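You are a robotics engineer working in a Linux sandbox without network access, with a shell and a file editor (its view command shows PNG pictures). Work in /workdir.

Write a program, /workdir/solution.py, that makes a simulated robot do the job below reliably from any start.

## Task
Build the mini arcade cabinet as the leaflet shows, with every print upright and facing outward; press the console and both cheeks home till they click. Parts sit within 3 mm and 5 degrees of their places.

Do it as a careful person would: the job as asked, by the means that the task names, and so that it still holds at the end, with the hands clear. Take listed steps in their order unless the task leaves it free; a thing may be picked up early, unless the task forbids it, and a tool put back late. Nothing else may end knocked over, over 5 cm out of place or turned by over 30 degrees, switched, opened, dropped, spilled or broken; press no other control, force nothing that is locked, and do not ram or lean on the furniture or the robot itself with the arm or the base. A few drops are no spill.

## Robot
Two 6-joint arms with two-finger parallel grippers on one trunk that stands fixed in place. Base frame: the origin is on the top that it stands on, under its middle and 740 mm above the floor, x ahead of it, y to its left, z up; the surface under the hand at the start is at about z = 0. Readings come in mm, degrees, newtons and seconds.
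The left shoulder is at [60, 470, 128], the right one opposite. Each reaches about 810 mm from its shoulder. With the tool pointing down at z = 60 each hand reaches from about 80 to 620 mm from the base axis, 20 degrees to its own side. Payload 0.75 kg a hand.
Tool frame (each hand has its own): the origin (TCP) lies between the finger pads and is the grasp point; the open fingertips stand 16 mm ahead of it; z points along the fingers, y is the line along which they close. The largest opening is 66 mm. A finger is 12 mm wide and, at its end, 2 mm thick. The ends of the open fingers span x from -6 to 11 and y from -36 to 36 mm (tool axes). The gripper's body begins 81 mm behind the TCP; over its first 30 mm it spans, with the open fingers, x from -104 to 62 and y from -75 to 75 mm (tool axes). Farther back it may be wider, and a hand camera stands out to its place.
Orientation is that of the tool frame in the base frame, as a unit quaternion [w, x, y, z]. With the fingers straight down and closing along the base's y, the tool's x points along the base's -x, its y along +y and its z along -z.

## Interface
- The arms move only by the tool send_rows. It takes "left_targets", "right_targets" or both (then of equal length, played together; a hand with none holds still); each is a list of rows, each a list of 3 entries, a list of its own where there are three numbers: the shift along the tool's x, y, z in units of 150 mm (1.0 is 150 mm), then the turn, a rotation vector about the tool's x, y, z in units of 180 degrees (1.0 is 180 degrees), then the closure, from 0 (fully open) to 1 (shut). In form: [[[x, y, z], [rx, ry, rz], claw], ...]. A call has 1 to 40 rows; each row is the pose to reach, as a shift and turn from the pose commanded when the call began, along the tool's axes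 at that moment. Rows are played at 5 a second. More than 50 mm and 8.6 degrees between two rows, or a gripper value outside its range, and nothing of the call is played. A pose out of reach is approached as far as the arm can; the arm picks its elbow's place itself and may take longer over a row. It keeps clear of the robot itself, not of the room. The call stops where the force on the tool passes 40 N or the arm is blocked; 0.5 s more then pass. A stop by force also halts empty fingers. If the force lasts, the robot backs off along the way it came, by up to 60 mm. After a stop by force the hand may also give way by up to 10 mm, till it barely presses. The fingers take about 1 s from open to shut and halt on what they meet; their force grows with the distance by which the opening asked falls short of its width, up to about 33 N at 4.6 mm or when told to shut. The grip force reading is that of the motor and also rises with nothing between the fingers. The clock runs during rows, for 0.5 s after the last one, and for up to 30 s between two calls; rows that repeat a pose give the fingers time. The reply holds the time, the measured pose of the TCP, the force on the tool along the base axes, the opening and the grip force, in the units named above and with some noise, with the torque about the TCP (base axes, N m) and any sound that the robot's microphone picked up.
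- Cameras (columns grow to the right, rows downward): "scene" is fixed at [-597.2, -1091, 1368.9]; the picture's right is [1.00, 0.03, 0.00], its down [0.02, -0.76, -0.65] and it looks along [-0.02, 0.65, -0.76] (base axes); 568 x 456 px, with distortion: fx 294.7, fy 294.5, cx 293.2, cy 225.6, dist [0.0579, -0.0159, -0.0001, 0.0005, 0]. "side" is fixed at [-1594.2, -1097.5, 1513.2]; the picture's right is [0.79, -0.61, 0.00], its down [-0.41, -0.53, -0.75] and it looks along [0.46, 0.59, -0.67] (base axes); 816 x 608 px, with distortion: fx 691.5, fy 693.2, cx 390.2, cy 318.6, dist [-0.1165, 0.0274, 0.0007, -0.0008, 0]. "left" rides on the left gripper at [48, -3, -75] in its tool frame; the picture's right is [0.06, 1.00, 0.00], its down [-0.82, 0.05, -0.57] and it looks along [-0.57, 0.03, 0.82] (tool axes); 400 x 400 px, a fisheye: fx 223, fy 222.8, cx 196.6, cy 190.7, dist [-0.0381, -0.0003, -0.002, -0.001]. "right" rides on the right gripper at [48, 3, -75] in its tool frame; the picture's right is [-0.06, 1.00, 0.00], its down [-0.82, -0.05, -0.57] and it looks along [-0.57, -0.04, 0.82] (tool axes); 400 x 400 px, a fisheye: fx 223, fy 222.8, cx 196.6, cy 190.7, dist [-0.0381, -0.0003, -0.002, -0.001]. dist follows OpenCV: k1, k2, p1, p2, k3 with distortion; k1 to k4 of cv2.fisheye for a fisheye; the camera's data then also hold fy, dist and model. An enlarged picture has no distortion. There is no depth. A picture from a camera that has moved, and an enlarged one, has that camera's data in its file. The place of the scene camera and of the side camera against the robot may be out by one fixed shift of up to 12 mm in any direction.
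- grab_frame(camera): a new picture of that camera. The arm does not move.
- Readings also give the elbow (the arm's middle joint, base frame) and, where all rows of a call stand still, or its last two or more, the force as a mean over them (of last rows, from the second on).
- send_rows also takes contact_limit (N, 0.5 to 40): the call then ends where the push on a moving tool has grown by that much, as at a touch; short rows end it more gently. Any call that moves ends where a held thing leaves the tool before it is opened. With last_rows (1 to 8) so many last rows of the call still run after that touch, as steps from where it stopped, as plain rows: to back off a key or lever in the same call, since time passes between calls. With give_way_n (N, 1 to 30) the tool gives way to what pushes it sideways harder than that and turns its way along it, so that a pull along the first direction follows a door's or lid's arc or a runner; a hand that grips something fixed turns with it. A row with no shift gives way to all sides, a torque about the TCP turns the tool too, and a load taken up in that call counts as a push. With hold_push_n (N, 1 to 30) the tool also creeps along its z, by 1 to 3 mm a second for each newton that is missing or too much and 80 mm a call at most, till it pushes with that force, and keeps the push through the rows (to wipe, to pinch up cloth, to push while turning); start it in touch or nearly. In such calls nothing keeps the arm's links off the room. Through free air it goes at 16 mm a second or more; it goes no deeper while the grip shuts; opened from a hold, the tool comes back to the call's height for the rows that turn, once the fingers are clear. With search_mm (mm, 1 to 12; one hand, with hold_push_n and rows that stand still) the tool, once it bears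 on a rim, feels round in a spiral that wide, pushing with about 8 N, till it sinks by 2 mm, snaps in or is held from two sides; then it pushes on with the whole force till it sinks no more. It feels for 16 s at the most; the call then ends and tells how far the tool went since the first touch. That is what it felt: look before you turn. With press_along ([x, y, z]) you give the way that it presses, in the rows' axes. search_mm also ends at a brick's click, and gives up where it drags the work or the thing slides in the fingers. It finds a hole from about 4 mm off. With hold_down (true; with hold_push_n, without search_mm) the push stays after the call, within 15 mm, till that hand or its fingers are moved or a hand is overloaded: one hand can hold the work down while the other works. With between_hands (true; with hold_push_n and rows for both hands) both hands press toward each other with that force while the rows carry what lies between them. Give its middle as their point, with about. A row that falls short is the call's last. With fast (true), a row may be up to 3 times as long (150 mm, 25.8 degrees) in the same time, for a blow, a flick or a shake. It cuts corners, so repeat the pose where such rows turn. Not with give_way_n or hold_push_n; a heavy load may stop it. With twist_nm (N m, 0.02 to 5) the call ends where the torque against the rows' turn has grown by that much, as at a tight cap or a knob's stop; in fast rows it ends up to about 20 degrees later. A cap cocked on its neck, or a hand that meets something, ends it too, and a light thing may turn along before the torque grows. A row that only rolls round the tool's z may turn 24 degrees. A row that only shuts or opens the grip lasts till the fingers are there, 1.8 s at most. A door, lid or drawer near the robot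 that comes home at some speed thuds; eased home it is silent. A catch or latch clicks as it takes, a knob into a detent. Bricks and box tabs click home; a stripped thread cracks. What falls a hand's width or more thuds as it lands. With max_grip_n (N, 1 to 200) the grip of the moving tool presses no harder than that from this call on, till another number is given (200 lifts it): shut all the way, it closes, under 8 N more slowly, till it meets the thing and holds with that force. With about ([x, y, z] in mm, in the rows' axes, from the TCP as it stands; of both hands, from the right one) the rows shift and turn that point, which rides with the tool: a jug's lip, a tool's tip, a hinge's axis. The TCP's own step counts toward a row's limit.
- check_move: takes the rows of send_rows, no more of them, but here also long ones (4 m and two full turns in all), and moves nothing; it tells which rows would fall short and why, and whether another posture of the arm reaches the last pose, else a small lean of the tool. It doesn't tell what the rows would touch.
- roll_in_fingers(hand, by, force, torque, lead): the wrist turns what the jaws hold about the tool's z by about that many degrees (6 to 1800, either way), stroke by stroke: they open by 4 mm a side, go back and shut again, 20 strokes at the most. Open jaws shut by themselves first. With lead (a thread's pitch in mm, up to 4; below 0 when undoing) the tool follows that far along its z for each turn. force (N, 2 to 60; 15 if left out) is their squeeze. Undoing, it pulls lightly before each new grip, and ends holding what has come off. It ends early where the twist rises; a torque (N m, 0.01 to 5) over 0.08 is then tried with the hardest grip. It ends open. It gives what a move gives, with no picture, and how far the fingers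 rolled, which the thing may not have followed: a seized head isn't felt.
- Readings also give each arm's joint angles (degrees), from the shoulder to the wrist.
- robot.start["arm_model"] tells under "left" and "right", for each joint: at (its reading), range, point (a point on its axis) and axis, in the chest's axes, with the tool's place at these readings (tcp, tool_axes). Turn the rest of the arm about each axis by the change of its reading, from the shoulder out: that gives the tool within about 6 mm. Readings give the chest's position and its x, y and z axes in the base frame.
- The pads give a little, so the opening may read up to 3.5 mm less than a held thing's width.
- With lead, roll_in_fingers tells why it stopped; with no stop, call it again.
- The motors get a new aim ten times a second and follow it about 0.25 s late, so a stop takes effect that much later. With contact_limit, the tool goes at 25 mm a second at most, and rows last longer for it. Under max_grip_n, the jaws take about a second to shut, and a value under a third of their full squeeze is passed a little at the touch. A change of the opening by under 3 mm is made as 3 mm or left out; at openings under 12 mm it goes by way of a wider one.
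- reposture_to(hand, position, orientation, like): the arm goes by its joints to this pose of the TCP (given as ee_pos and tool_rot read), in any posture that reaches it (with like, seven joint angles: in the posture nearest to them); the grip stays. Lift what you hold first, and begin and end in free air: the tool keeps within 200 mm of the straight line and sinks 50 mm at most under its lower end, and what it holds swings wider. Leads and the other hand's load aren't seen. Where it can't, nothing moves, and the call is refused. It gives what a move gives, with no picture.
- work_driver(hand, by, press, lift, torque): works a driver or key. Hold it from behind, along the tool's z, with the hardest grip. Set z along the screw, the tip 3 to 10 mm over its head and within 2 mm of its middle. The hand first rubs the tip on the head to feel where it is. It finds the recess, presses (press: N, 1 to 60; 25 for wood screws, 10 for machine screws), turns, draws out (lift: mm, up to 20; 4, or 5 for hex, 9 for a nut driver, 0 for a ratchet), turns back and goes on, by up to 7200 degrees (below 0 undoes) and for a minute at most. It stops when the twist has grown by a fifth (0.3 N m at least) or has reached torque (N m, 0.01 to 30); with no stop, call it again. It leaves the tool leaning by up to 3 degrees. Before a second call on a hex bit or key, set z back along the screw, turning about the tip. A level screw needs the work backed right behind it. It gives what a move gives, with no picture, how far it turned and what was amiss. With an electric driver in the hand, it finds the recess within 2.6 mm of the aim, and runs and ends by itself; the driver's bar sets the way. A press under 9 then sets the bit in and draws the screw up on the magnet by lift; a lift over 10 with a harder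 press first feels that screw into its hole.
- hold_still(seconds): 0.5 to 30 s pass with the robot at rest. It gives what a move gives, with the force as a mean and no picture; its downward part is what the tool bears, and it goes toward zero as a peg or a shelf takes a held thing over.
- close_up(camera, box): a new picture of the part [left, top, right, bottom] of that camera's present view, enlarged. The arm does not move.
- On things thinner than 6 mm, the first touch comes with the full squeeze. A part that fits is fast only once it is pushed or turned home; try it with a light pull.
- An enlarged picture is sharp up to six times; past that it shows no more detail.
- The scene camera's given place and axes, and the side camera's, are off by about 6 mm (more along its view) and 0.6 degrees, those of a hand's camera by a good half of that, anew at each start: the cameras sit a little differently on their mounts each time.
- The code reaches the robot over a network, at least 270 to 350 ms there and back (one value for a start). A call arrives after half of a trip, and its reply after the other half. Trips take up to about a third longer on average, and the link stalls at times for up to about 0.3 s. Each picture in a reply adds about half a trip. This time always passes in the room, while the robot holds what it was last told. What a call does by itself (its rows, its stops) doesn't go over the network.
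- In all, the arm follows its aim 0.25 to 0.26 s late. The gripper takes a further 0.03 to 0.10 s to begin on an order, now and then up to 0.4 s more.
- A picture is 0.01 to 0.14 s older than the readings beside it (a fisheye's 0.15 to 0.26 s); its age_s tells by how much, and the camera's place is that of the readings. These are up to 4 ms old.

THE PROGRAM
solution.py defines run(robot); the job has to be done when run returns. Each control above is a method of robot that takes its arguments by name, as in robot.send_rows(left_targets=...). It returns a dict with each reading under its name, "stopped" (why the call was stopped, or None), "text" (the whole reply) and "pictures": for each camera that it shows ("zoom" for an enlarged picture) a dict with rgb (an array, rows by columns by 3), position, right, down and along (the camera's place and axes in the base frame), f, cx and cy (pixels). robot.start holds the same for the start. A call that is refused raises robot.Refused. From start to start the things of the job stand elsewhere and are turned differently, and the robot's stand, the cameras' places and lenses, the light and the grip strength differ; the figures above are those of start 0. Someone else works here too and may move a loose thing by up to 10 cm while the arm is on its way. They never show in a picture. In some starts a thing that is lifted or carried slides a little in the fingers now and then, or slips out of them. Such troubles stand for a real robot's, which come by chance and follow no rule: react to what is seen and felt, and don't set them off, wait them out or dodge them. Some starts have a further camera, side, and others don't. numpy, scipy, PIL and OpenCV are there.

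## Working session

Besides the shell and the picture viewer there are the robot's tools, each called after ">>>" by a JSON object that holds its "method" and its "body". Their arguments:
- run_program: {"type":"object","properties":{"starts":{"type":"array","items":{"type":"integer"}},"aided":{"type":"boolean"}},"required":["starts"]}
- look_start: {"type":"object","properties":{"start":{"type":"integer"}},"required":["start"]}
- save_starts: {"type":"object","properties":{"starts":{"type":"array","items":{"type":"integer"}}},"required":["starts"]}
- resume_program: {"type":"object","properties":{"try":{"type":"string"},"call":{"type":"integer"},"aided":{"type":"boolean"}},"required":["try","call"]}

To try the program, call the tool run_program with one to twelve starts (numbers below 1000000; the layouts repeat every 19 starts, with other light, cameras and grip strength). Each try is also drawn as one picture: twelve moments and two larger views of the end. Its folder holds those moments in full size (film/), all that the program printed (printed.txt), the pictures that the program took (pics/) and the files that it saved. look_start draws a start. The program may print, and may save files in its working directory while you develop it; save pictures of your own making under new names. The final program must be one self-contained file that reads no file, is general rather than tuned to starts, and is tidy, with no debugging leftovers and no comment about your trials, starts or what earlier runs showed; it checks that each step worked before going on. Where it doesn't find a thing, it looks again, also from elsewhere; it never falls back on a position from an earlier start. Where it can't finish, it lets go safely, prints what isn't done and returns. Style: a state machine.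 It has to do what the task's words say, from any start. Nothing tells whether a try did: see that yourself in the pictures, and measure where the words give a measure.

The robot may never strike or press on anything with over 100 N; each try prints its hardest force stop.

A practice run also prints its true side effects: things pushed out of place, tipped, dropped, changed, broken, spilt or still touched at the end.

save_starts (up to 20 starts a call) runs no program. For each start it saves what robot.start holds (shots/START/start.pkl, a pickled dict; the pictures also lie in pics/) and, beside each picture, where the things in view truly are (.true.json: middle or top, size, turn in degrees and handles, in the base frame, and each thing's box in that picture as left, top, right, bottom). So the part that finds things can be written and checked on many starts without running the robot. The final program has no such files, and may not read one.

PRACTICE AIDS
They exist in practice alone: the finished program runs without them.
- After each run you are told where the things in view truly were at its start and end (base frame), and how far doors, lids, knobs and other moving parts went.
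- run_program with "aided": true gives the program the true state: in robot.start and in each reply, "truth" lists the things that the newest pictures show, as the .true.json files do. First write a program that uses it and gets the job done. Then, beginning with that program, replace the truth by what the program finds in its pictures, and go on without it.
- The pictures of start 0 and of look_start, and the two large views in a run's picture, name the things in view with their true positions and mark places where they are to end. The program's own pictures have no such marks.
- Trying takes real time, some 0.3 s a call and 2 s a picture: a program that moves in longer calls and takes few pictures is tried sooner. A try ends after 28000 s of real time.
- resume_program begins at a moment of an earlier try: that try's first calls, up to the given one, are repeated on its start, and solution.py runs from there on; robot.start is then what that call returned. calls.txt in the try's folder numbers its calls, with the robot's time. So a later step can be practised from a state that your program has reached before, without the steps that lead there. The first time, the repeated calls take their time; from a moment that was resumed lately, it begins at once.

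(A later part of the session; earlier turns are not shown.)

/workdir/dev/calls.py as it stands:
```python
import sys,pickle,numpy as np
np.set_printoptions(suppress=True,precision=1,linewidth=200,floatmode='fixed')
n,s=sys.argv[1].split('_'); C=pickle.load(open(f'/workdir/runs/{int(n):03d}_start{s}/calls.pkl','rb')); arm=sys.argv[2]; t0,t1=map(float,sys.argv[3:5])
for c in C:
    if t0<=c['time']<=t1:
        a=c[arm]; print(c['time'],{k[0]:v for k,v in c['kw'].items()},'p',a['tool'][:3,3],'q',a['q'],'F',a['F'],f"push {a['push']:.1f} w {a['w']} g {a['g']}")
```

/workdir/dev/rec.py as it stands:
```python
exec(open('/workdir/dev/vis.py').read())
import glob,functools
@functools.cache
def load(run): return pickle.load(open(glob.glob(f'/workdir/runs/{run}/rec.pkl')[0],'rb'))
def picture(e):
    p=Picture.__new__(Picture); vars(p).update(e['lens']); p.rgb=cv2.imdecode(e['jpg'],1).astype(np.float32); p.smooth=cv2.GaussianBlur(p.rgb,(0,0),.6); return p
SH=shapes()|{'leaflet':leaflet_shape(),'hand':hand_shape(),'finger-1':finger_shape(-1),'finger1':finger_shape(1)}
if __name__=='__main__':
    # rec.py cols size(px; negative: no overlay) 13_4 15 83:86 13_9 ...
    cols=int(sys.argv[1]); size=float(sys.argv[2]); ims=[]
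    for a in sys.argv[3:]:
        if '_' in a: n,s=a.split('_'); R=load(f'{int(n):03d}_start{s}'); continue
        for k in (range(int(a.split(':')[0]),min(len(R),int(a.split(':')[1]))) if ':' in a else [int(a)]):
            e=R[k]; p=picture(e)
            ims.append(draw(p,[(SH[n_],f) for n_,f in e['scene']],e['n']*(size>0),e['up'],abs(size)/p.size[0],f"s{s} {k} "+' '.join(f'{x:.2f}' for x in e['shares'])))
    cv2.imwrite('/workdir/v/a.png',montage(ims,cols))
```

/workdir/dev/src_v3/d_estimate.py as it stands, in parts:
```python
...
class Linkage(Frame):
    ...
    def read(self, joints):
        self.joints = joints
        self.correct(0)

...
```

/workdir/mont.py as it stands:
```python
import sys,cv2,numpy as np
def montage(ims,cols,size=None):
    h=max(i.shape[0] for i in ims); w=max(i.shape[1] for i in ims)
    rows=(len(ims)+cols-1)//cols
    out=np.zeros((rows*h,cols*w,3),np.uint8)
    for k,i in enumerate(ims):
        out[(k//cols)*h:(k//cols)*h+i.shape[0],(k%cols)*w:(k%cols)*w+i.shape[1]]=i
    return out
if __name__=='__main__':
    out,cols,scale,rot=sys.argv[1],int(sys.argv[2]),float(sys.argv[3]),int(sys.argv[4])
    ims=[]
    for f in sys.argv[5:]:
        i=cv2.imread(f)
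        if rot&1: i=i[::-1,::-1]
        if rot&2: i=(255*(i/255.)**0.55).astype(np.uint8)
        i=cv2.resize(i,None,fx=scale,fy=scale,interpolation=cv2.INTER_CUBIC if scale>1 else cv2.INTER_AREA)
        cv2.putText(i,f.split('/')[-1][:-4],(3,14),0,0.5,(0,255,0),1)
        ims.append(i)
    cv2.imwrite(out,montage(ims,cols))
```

```bash
cd /workdir; export OMP_NUM_THREADS=1 OPENBLAS_NUM_THREADS=1; python dev/calls.py 16_47 left 500 540 | tail -2; python dev/rec.py 3 600 16_47 61 16_44 60 16_41 16
```

```text
530.5 {'r': 20} p [320.0 330.4 294.9] q [-29.6  -0.1  78.6   2.6 100.9   0.6] F [-1.7  0.8 -1.5] push -0.0 w 9.0 g 31.9
536.2 {'r': 19} p [320.1 330.4 295.0] q [-29.5  -0.1  78.6   2.6 100.9   0.6] F [-2.3  0.0 -0.8] push 0.6 w 9.0 g 32.5
```

View /workdir/v/a.png

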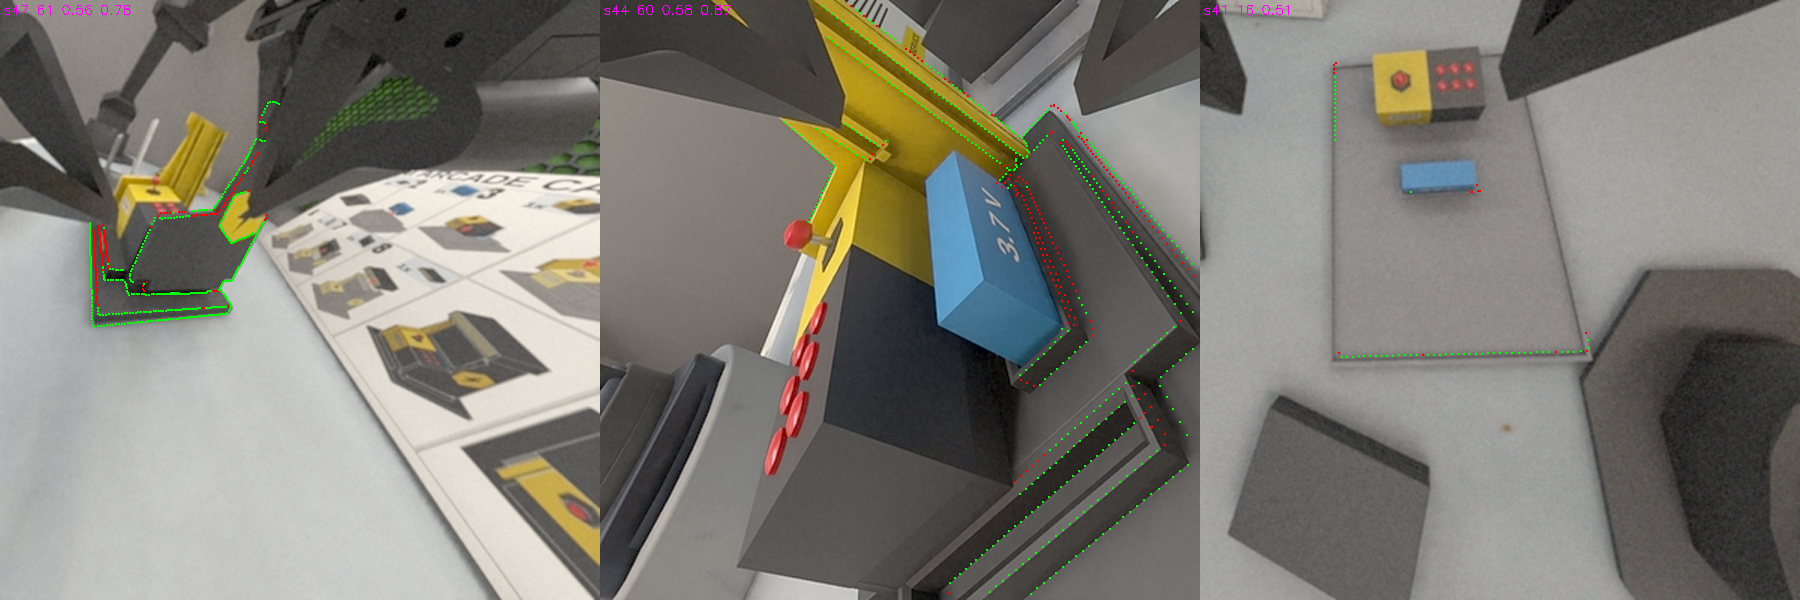

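```bash
cd /workdir; export OMP_NUM_THREADS=1 OPENBLAS_NUM_THREADS=1
python - <<'E'
import re,glob,numpy as np,collections
np.set_printoptions(suppress=True,precision=2)
D=collections.defaultdict(list)
for f in glob.glob('runs/01[56]_*/log.txt'):
    for l in open(f):
        if l.startswith('placed'): D[l.split()[1]].append([float(x) for x in re.findall(r'-?\d+\.\d',l)])
for k,v in D.items(): v=np.array(v); print(k,np.median(v,0),'max',v[:,7:9].max(0),'minshare',v[:,9].min(),'letgo',v[:,0].min(),v[:,0].max())
E
grep -h "identify tray" runs/01[56]_*/log.txt | python -c "
import sys,re
print([max(map(float,re.findall(r\"'(\d\.\d+)/\",l))) for l in sys.stdin])"; grep -n "tray:" runs/016_start41/log.txt | cut -c1-60 | tr '\n' ';'; cat dev/vis.py
```

```text
battery [ 0.1   0.    0.    0.1   0.1   0.    0.1   0.25  0.3  79.7 ] max [0.5 0.4] minshare 62.6 letgo -0.4 0.6
console [ 0.7  -0.3   0.3   0.75  0.1   0.1   0.1   0.8   0.2  90.15] max [1.4 0.6] minshare 86.7 letgo -0.2 1.4
yellow [ 1.   0.   0.1  0.7  0.1  0.  -0.2  0.8  0.3 89.5] max [2.6 0.6] minshare 82.5 letgo -0.2 1.4
black [ 1.   0.2 -0.3  1.1  0.2 -0.2 -0.1  1.3  0.4 89.3] max [1.6 0.9] minshare 82.3 letgo 0.1 2.7
service [ 0.9 -0.5 -0.1  0.  -0.2  0.   0.1  0.7  0.3 94.3] max [1.3 0.7] minshare 86.9 letgo 0.3 1.7
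screen [ 0.4 -0.3  0.9 -0.8  0.3  0.1  0.   1.1  0.4 82.3] max [1.4 0.5] minshare 79.5 letgo -0.7 0.9
roof [ 0.5  0.2 -0.3  0.1 -0.5  0.   0.   0.4  0.6 83.4] max [1.  0.9] minshare 76.4 letgo -0.1 1.6
[0.82, 0.79, 0.59, 0.84, 0.67, 0.96, 0.6, 0.7, 0.94, 0.78, 0.62, 0.78, 0.82, 0.63, 0.8, 0.9, 0.51, 0.3, 0.13, 0.28, 0.21, 0.51, 0.26, 0.48, 0.45, 0.29, 0.25, 0.61, 0.88, 0.66, 0.75, 0.65, 0.82, 0.85, 0.65]
51:  pic 16 r tray:0.51(13.5,3.1);55:  pic 17 r tray:0.30(0.0,180.0);57:  pic 18 r tray:0.13(0.0,0.0);61:  pic 19 r tray:0.28(0.6,0.4);65:  pic 20 r tray:0.21(9.2,7.4);71:  pic 21 r tray:0.51(9.6,3.9);75:  pic 22 l tray:0.26(0.0,180.0);137:  pic 39 r tray:0.48(2.4,1.3);141:  pic 40 r tray:0.45(20.8,179.6);145:  pic 41 r tray:0.29(0.0,0.0);149:  pic 42 r tray:0.24(0.0,0.0);153:  pic 43 r tray:0.61(0.7,180.0);238:  pic 56 r tray:0.76(1.9,2.7);240:  pic 57 r tray:0.64(2.9,1.7);310:  pic 68 r tray:0.66(2.5,0.3);311:  pic 69 r tray:0.69(0.5,0.3);import sys,pickle,time
sys.path.insert(0,'/workdir')
from mont import montage
import os
for f in sorted(x[:-3] for x in os.listdir('/workdir/src') if x.endswith('.py')): exec(compile(open(f'/workdir/src/{f}.py').read(),f,'exec'))
np.set_printoptions(suppress=True,precision=2,linewidth=170)
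def draw(pic,scene,n,up,sc=1.5,label=''):
    im=(255*(pic.rgb[...,::-1]/255)**0.6).astype(np.uint8); im=cv2.resize(im,None,fx=sc,fy=sc,interpolation=cv2.INTER_CUBIC if sc>1 else cv2.INTER_AREA)
    for k in range(n):
        e=Edges(pic,scene,k,up)
        if e.count<1: continue
        e.search(4); pl,w=e.match(np.zeros((1,6)),2)
        for p,a in zip(e.pixels,w[0]/e.weight):
            q=((p+.5)*sc-.5).round().astype(int); im[q[1]:q[1]+1+(sc>1.2),q[0]:q[0]+1+(sc>1.2)]=(0,255,0) if a>.3 else (0,0,255)
    im=im[::-1,::-1].copy(); cv2.putText(im,label,(3,14),0,0.45,(255,0,255),1)
    return im
def cam_spread(frames,st=5,sr=2.5,own=(.5,.3)):
    H=np.vstack([adjoint(inverse(F)) for F in frames])
    return H@np.diag([st**2]*3+[sr**2]*3)@H.T+np.diag(([own[0]**2]*3+[own[1]**2]*3)*len(frames))
import inspect
from scipy.spatial import cKDTree
def refine(maker,args,views,fixed=(),rounds=3,sig=1.0,soft={}):
    """views: list of [pic, scene(with the shape first), up]"""
    P={k:v.default for k,v in inspect.signature(maker).parameters.items() if v.default is not inspect._empty}
    P0=dict(P); names=[k for k in P if k not in fixed]
    for it in range(rounds):
        sh=maker(*args,**P); D=[]
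        for n in names:
            s2=maker(*args,**{**P,n:P[n]+0.002}); _,j=cKDTree(np.c_[s2.points,abs(s2.ways)*5]).query(np.c_[sh.points,abs(sh.ways)*5])
            d=s2.points[j]-sh.points; d-=sh.ways*(d*sh.ways).sum(1,keepdims=True); d/=0.002; d[np.linalg.norm(d,axis=1)>8]=0; D.append(d)
        D=np.array(D); pw=np.array([1/soft.get(n,sig)**2 for n in names]); A=np.diag(pw); b=pw*np.array([P0[n]-P[n] for n in names]); rs=[]; shs=[]
        for v in views:
            pic,scene,up=v; scene[0]=(sh,scene[0][1])
            fr,info,s=fit_scene(pic,scene,np.diag([1.,1,1,.5,.5,.5])**2,up); scene[0]=(sh,fr[0])
            if not s[0] or s[0]<.45: continue
            e=Edges(pic,scene,0,up,1500); e.search(4); pl,w=e.match(np.zeros((1,6)),1.5); pl,w=np.where(w[0]>0,pl[0],0),w[0]/(0.3**2+(0.13*e.scale)**2)/10
            Jp=np.einsum('nk,pnk->np',e.rows[:,:3],D[:,e.chosen]); Jx=e.rows
            Hx=np.linalg.inv(Jx.T*w@Jx+np.eye(6)*.01); B=Jp.T*w@Jx
            A+=Jp.T*w@Jp-B@Hx@B.T; b+=Jp.T*w@pl-B@Hx@(Jx.T*w@pl); rs.append(np.sqrt((w*pl**2).sum()/w.sum())); shs.append(s[0])
        d=np.linalg.solve(A,b)
        for n,x in zip(names,d): P[n]+=float(x)*1.2
        print(it,len(rs),'rms',np.mean(rs).round(3),'share',np.mean(shs).round(3))
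    sd=np.sqrt(np.diag(np.linalg.inv(A)))
    print(', '.join(f'{n}={P[n]:.2f}({s:.2f})' for n,s in zip(names,sd)))
    return P
def shapes(): return dict(plinth=plinth_shape(),battery=battery_shape(),console=console_shape(),yellow=cheek_shape(-1),black=cheek_shape(1),service=service_shape(),screen=screen_shape(),roof=roof_shape(),tray=tray_shape(),rack=rack_shape())
FULL={'cabinet plinth':'plinth','battery pack':'battery','control console':'console','yellow side cheek':'yellow','black side cheek':'black','service panel':'service','screen panel':'screen','marquee roof':'roof','cabinet parts tray':'tray','panel rack':'rack'}
def true_world(truth,S):
    return {FULL[t['name']]:flat_pose(*t['centre'][:2],t['foot_top_z'][0],t['yaw'])@shift(*-S[FULL[t['name']]].middle[:2]) for t in truth if t['name'] in FULL}
def start_truth(s):
    import json,glob
    return [t for f in glob.glob(f'/workdir/shots/{s}/pics/*.true.json') for t in json.load(open(f))['things']]
```

```bash
cd /workdir; export OMP_NUM_THREADS=1 OPENBLAS_NUM_THREADS=1; cat > /tmp/t.py <<'E'
exec(open('/workdir/dev/rec.py').read().split("if __name__")[0])
ims=[]
for r,k,(x,y) in (('016_start41',16,(190,110)),('016_start41',16,(10,110)),('016_start41',56,(100,200))):
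    p=picture(load(r)[k]); print(p.size); c=p.rgb[y:y+150,x:x+150,::-1]; ims.append(cv2.resize(np.clip(c*1.4,0,255).astype(np.uint8),None,fx=3,fy=3,interpolation=cv2.INTER_NEAREST))
cv2.imwrite('/workdir/v/a.png',montage(ims,3))
E
python /tmp/t.py
```

```text
[400 400]
[400 400]
[400 400]
```

View /workdir/v/a.png

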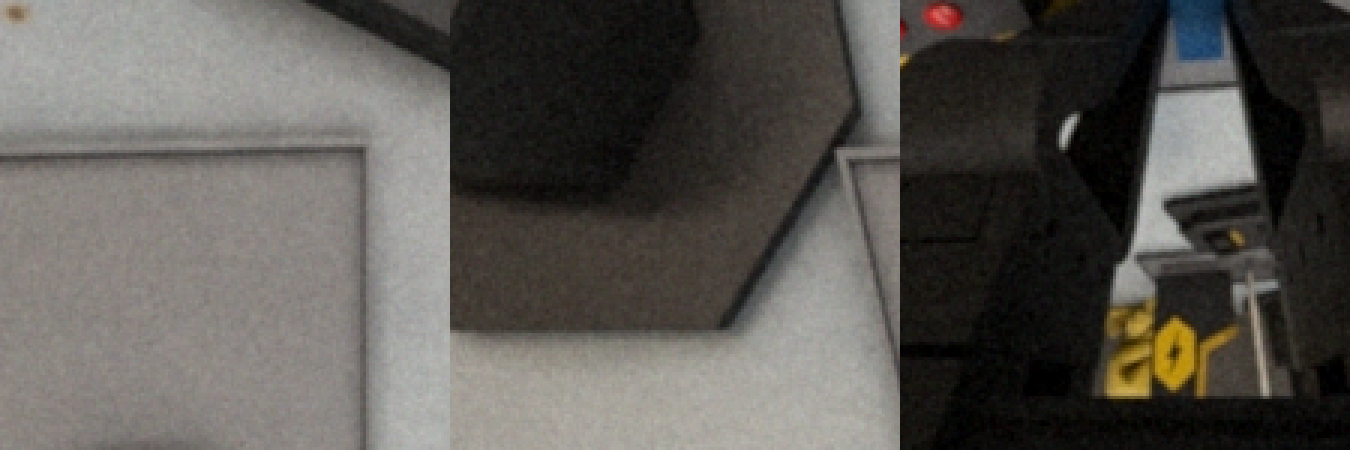

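```bash
cd /workdir && wc -l src/* && cat build.sh && cat src/a_geometry.py src/b_shapes.py
```

```text
   99 src/a_geometry.py
  221 src/b_shapes.py
  313 src/c_vision.py
  216 src/d_estimate.py
  201 src/e_arms.py
  331 src/f_bench.py
  465 src/g_job.py
 1846 total
#!/bin/sh
# dev build: ./build.sh ; final build: ./build.sh final
cd /workdir
if [ "$1" = final ]; then cat src/*.py | grep -v '^ *\(LOG\|RECORD\)(' > solution.py; else cat src/*.py dev/post.py > solution.py; fi
python -c "compile(open('solution.py').read(),'s','exec')"
import re
from collections import namedtuple
from contextlib import suppress
from dataclasses import dataclass

import cv2
import numpy as np
from scipy.linalg import block_diag
from scipy.spatial import ConvexHull
from scipy.spatial.distance import cdist
from scipy.spatial.transform import Rotation

# --------------------------------------------------------------------------
# Geometry. Lengths are in mm, angles in degrees, poses are 4 x 4 matrices.
# --------------------------------------------------------------------------

RAD = np.pi / 180
UP = np.array([0.0, 0.0, 1.0])


def unit(v):
    v = np.asarray(v, float)
    return v / (np.linalg.norm(v, axis=-1, keepdims=True) + 1e-12)


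def turn(vector):
    """The rotation matrix of a rotation vector."""
    return cv2.Rodrigues(np.asarray(vector, float) * RAD)[0]


def turn_vector(matrix):
    return Rotation.from_matrix(matrix).as_rotvec(degrees=True)


def pose(rotation=None, place=(0, 0, 0)):
    out = np.eye(4)
    if rotation is not None:
        out[:3, :3] = rotation
    out[:3, 3] = place
    return out


def shift(x=0.0, y=0.0, z=0.0):
    return pose(None, (x, y, z))


def flat_pose(x, y, z, yaw):
    return pose(turn([0, 0, yaw]), (x, y, z))


def inverse(frame):
    return pose(frame[:3, :3].T, -frame[:3, :3].T @ frame[:3, 3])


def carry(frame, points):
    return np.asarray(points, float) @ frame[:3, :3].T + frame[:3, 3]


def twist_pose(twist):
    """The pose of a twist: a shift followed by a rotation vector."""
    return pose(turn(twist[3:6]), twist[:3])


def pose_twist(frame):
    return np.r_[frame[:3, 3], turn_vector(frame[:3, :3])]


def adjoint(frame):
    """Turns a small twist of a frame into the same motion as a twist of its parent."""
    rotation, place = frame[:3, :3], frame[:3, 3]
    out = np.zeros((6, 6))
    out[:3, :3] = out[3:, 3:] = rotation
    out[:3, 3:] = np.cross(place, rotation.T).T * RAD
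    return out


def yaw_of(frame):
    return np.arctan2(frame[1, 0], frame[0, 0]) / RAD


def tilt_of(frame):
    return np.arccos(np.clip(frame[2, 2], -1, 1)) / RAD


def wrap(angle):
    return (angle + 180) % 360 - 180


def apart(a, b):
    """The distance and the angle between two poses."""
    twist = pose_twist(inverse(a) @ b)
    return np.linalg.norm(twist[:3]), np.linalg.norm(twist[3:])


def between(a, b, share):
    spin = turn_vector(b[:3, :3] @ a[:3, :3].T)
    return pose(turn(spin * share) @ a[:3, :3], a[:3, 3] + share * (b[:3, 3] - a[:3, 3]))


# --------------------------------------------------------------------------
# Shapes of the parts: unions of coloured convex solids. A part's frame lies
# under its middle; x points to the cabinet's right, y to its back, z up.
# --------------------------------------------------------------------------

BLACK, GREY, WHITE = (68, 68, 70), (135, 133, 137), (330, 330, 320)
YELLOW, BLUE, RED = (270, 215, 35), (70, 145, 230), (215, 45, 45)
TABLE, STEEL = (172, 176, 182), (55, 55, 55)
LETTERING = (np.nan,) * 3
INK = 0.04


class Shape:
    """Knows its outline points and where rays meet it."""

    def __init__(self, solids, spacing=2.0):
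        self.solids = []
        points, ways = [], []
        for corners, colour, *plain in solids:
            corners = np.asarray(corners, float)
            hull = ConvexHull(corners)
            self.solids.append((self._faces(hull), np.array(colour, float)))
            for a, b in [] if plain else self._creases(hull):
                count = max(1, int(np.linalg.norm(b - a) / spacing))
                points += [a + (b - a) * (k + 0.5) / count for k in range(count)]
                ways += [unit(b - a)] * count
        corners = np.vstack([solid[0] for solid in solids])
        self.corners, self.hull = corners[ConvexHull(corners).vertices], self._faces(ConvexHull(corners))
        self.low, self.high = corners.min(0), corners.max(0)
        self.middle, self.half = (self.low + self.high) / 2, (self.high - self.low) / 2
        ticks = [np.linspace(a, b, int((b - a) / 25) + 2) for a, b in zip(self.low, self.high)]
        self.lattice = np.stack(np.meshgrid(*ticks), -1).reshape(-1, 3)
        self.bounds = np.c_[np.r_[np.eye(3), -np.eye(3)], np.r_[-self.high, self.low]]
        self.points, self.ways = self._outline(np.reshape(points, (-1, 3)), np.reshape(ways, (-1, 3)))

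    @staticmethod
    def _faces(hull):
        return hull.equations[np.unique(hull.equations.round(5) + 0.0, axis=0, return_index=True)[1]]

    @staticmethod
    def _creases(hull):
        for face, neighbours in enumerate(hull.neighbors):
            for k, other in enumerate(neighbours):
                if face < other and hull.equations[face, :3] @ hull.equations[other, :3] < 0.98:
                    a, b = hull.points[np.delete(hull.simplices[face], k)]
                    if np.linalg.norm(b - a) > 1:
                        yield a, b

    def _outline(self, points, ways):
        """Drops doubles, buried points and those on a seam within one plain face."""
        _, first = np.unique(((points + 0.013) * 4).round(), axis=0, return_index=True)
        points, ways = points[np.sort(first)], ways[np.sort(first)]
        u = unit(np.cross(ways, [0.53, 0.31, 0.79]))
        v = np.cross(ways, u)
        angles = np.arange(16) * np.pi / 8
        ring = points[:, None] + 0.015 * (u[:, None] * np.cos(angles)[:, None] + v[:, None] * np.sin(angles)[:, None])
        paint = np.zeros(ring.shape[:2])
        for planes, colour in self.solids:
            paint[(ring @ planes[:, :3].T + planes[:, 3] < 0).all(2)] = colour.sum()
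        filled = (paint > 0).sum(1)
        seam = (filled == 8) & (paint.sum(1) == 8 * paint.max(1, initial=0))
        keep = (filled < 16) & ~seam
        return points[keep], ways[keep]

    @staticmethod
    def _enter(planes, origin, rays):
        slope = planes[:, :3] @ rays.T
        slope[slope == 0] = 1e-12
        reach = -(planes[:, :3] @ origin + planes[:, 3])[:, None] / slope
        entries = np.where(slope < 0, reach, -np.inf)
        near, far = entries.max(0), np.where(slope > 0, reach, np.inf).min(0)
        return (near < far) & (far > 0), near, entries

    def distance(self, frame, points):
        """About how far each point lies outside the shape's hull; negative inside."""
        points = carry(inverse(frame), points)
        outside = np.linalg.norm(np.maximum(abs(points - self.middle) - self.half, 0), axis=-1)
        beyond = (points @ self.hull[:, :3].T + self.hull[:, 3]).max(-1)
        return np.where(outside > 0, np.maximum(outside, beyond), beyond)

    def cast(self, frame, rays, depth, colours, up):
        """Enters into depth and colours where this shape is the nearest thing on a camera's rays."""
        origin, rays, up = inverse(frame)[:3, 3], rays @ frame[:3, :3], up @ frame[:3, :3]
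        chosen = np.flatnonzero(self._enter(self.bounds, origin, rays)[0])
        rays = rays[chosen]
        for planes, colour in self.solids if len(chosen) else []:
            hit, near, entries = self._enter(planes, origin, rays)
            hit &= (near < depth[chosen]) & (near > 0)
            depth[chosen[hit]] = near[hit]
            facing = (planes[:, :3] @ up)[entries[:, hit].argmax(0)]
            colours[chosen[hit]] = colour * np.interp(facing, [-1, 0, 1], [0.35, 0.5, 1])[:, None]


def box(x0, x1, y0, y1, z0, z1):
    return [(x, y, z) for x in (x0, x1) for y in (y0, y1) for z in (z0, z1)]


def circle(radius, count, a=0.0, b=0.0):
    angles = np.arange(count) * 2 * np.pi / count
    return list(zip(a + radius * np.sin(angles), b + radius * np.cos(angles)))


def well(x, y, half_x, half_y, wall, z0, z1, colour, lead=0.0):
    """Four walls round an opening whose mouth is widened by a lead-in."""
    section = [(0, z0), (0, z1 - 2 * lead), (lead, z1), (wall, z1), (wall, z0)]
    signs = [(-1, -1), (1, -1), (1, 1), (-1, 1), (-1, -1)]
    return [([(x + a * (half_x + out), y + b * (half_y + out), z) for a, b in signs[k:k + 2] for out, z in section],
             colour) for k in range(4)]


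def plinth_shape(bx=65.55, by=61.6, zb=9.62, dx=38.5, dy0=-55.8, dy1=55.8, zd=19.7, wy=24.0, wa=26.54, wb=8.54, ww=2.27,
                 wz=26.95, wl=0.9, sx=45.0, sa=3.42, sb=36.43, sw=2.93, sz=20.05, sl=1.18, px=24.0, py=-20, pr=3.8, pt=2.85, pz=26.4):
    solids = [(box(-bx, bx, -by, by, 0, zb), BLACK), (box(-dx, dx, dy0, dy1, zb, zd), BLACK)]
    solids += well(0, wy, wa, wb, ww, zd, wz, BLACK, wl)
    for side in (-1, 1):
        solids += well(side * sx, 0, sa, sb, sw, zb, sz, BLACK, sl)
        solids.append(([(x, y, z) for r, z in ((pr, zd), (pr, pz), (pt, 30)) for x, y in circle(r, 12, side * px, py)],
                       BLACK))
    solids.append((box(-18, 18, 3.5, 10, zd, zd + INK), (150, 130, 55), "plain"))
    return Shape(solids)


def battery_shape(x=26.0, y=8.05, z=34.0):
    return Shape([(box(-x, x, -y, y, 0, z), BLUE)], 1.2)


def console_shape(w=41.0, d=22.0, zf=41, zb=52, hx=-21.0, hy=0, hr=8.9, b0=10.0, db=10.5, r0=-6.0, r1=6.0, br=3.4,
                  l0=21.3, l1=30.6):
    def top(y):
        return zf + (zb - zf) * (y + d) / (2 * d)

    side = [(-d, 0), (d, 0), (d, zb), (-d, zf)]
    solids = [([(x, y, z) for x in xs for y, z in side], colour) for xs, colour in (((-w, 0), YELLOW), ((0, w), BLACK))]
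    solids.append(([(x, y, top(y) + h) for x, y in circle(hr, 6, hx, hy) for h in (-1, INK)], BLACK))
    solids.append((box(-32, -8, -d - INK, 1 - d, l0, l1), (300, 300, 300)))
    for a in (b0, b0 + db, b0 + 2 * db):
        for b in (r0, r1):
            dome = [(x, y, top(y) + h) for r, h in ((br, 0), (2, 2)) for x, y in circle(r, 8, a, b)]
            solids.append((dome, RED, "plain"))
    ball = [(x, y, 58.4 + h) for r, h in ((2, -13), (4.8, -2), (4.8, 2), (2, 4.6)) for x, y in circle(r, 8, -21, -3)]
    solids.append((ball, RED, "plain"))
    return Shape(solids, 1.5)


def cheek_shape(side, t=3.0, y0=-50.0, y1=46.0, yt=-6, z1=136.0, y2=2, z2=126, y3=-8, z3=68, z4=56, z0=10.3,
                tab=36.0, hy=20.2, hz=71.7, hr=24.8, g0=9, g1=40.0, gz=61.0, gw=2.35, go=5.35, rh=4.0):
    """The left (-1) cheek is yellow, the right (1) one black. The frame lies under the middle of the tab."""
    colour, badge = (BLACK, YELLOW) if side > 0 else (YELLOW, BLACK)

    def slab(outline, x0=-t, x1=t):
        return [(side * x, y, z) for x in (x0, x1) for y, z in outline]

    solids = [(slab(outline), colour) for outline in (
        [(-tab, 0), (tab, 0), (tab, z0), (-tab, z0)],
        [(y0, z0), (y1, z0), (y1, z3), (y3, z3), (y0, z4)],
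        [(y3, z3), (y1, z3), (y1, z2), (y2, z2)],
        [(y2, z2), (y1, z2), (y1, 150), (yt, 150), (yt, z1)])]
    for groove, foot in ((g0, gz), (g1, z0)):
        for way in (-1, 1):
            rail = [(gw, foot), (go, foot), (go, 146), (gw, 146)]
            mouth = [(gw, 146), (go, 146), (5.4, 150), (3.9, 150)]
            solids += [(slab([(groove + way * y, z) for y, z in piece], -t - rh, -t), colour) for piece in (rail, mouth)]
    solids.append((slab(circle(hr, 6, hy, hz), t - 1, t + INK), badge))
    return Shape(solids)


def service_shape(w=41.5, t=2.0, h=138.0, lx=22.4, l0=37.2, l1=58.4, vx=24.35, v0=79.8, dv=5.94, vw=1.15):
    solids = [(box(-w, w, -t, t, 0, h), WHITE), (box(-lx, lx, 1, t + INK, l0, l1), (330, 270, 35))]
    solids += [(box(-vx, vx, 1, t + INK, v0 + dv * k - vw, v0 + dv * k + vw), BLACK) for k in range(7)]
    return Shape(solids)


def screen_shape(w=41.5, t=2.0, h=88.0, lx=35.0, l0=6.1, l1=63.9):
    return Shape([(box(-w, w, -t, t, 0, h), (150, 150, 153)), (box(-lx, lx, -t - INK, -1, l0, l1), (45, 45, 45))], 1.5)


def roof_shape(x=51.1, y=29.25, h=22.85, sx=51.3, sy=29.3, sz=9.0, lx=48.2, l0=1.6, l1=20.4):
    solids = [(box(-x, x, -y, y, sz, h), BLACK), (box(-lx, lx, -sy - INK, 1 - sy, l0, l1), WHITE),
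              (box(-44, 44, -sy - 2 * INK, 1 - sy, 3, 19), LETTERING, "plain")]
    return Shape(solids + well(0, 0, sx - 2, sy - 2, 2, 0, sz, BLACK), 1.5)


def board(x=85.0, y=110.0, rim=2.5):
    return [(box(-x, x, -y, y, 0, 5), GREY)] + well(0, 0, x - rim, y - rim, rim, 5, 9, GREY)


def tray_shape(x=85.0, y=110.1, rim=2.4, hy=4.1, a=27.0, b=9.1, w=2.1, z=11.2):
    return Shape(board(x, y, rim) + well(0, hy, a, b, w, 5, z, GREY), 4)


def rack_shape(x=85.0, y=110.1, rim=2.5, cx=42.0, cy=45.0, a=3.6, b=37.2, w=2.35, z=15, pa=42.1, pb=2.9):
    solids = board(x, y, rim)
    for side in (-1, 1):
        solids += well(side * cx, cy, a, b, w, 5, z, GREY) + well(0, -50 + side * 22, pa, pb, w, 5, 19, GREY)
    return Shape(solids, 4)


def leaflet_shape():
    section = ((-96, 1), (-94, 0), (40, 264), (38, 265))
    return Shape([([(x, y, z) for x in (-210, 210) for y, z in section], (380, 380, 370))], 8)


def finger_shape(side, ta=-1.47, tb=8.58, th=1.4, lean=7.17, xk=-20.11, xg=18.66, tg=18.72, gap=0.0):
    """A finger of the shut gripper, in the tool's frame."""
    def rim(x, z, thick):
        inner = gap + lean * (16 - z) / 70
        return [(x, side * inner, z), (x, side * (inner + thick), z)]

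    tip = rim(ta, 16, th) + rim(tb, 16, th)
    waist = rim(xk, -34.7, 19) + rim(xg, -34.7, tg)
    root = rim(-29, -50.5, 20) + rim(-26, -60, 19) + rim(25, -42, 20) + rim(28, -50, 20) + rim(23, -59, 19)
    return Shape([(tip + waist, STEEL), (waist + root, STEEL, "plain"),
                  (box(-24, 18, side * 7, side * 26, -81, -58), STEEL, "plain")], 1.0)


def hand_shape():
    """The gripper's body with its cameras, roughly: it only hides things."""
    return Shape([(box(-22, 22, -72, 72, -110, -81), STEEL), (box(-35, 35, -35, 35, -230, -100), STEEL),
                  (box(-104, -35, -24, 24, -150, -88), STEEL), (box(36, 62, -13, 13, -105, -88), STEEL)], 50)
```

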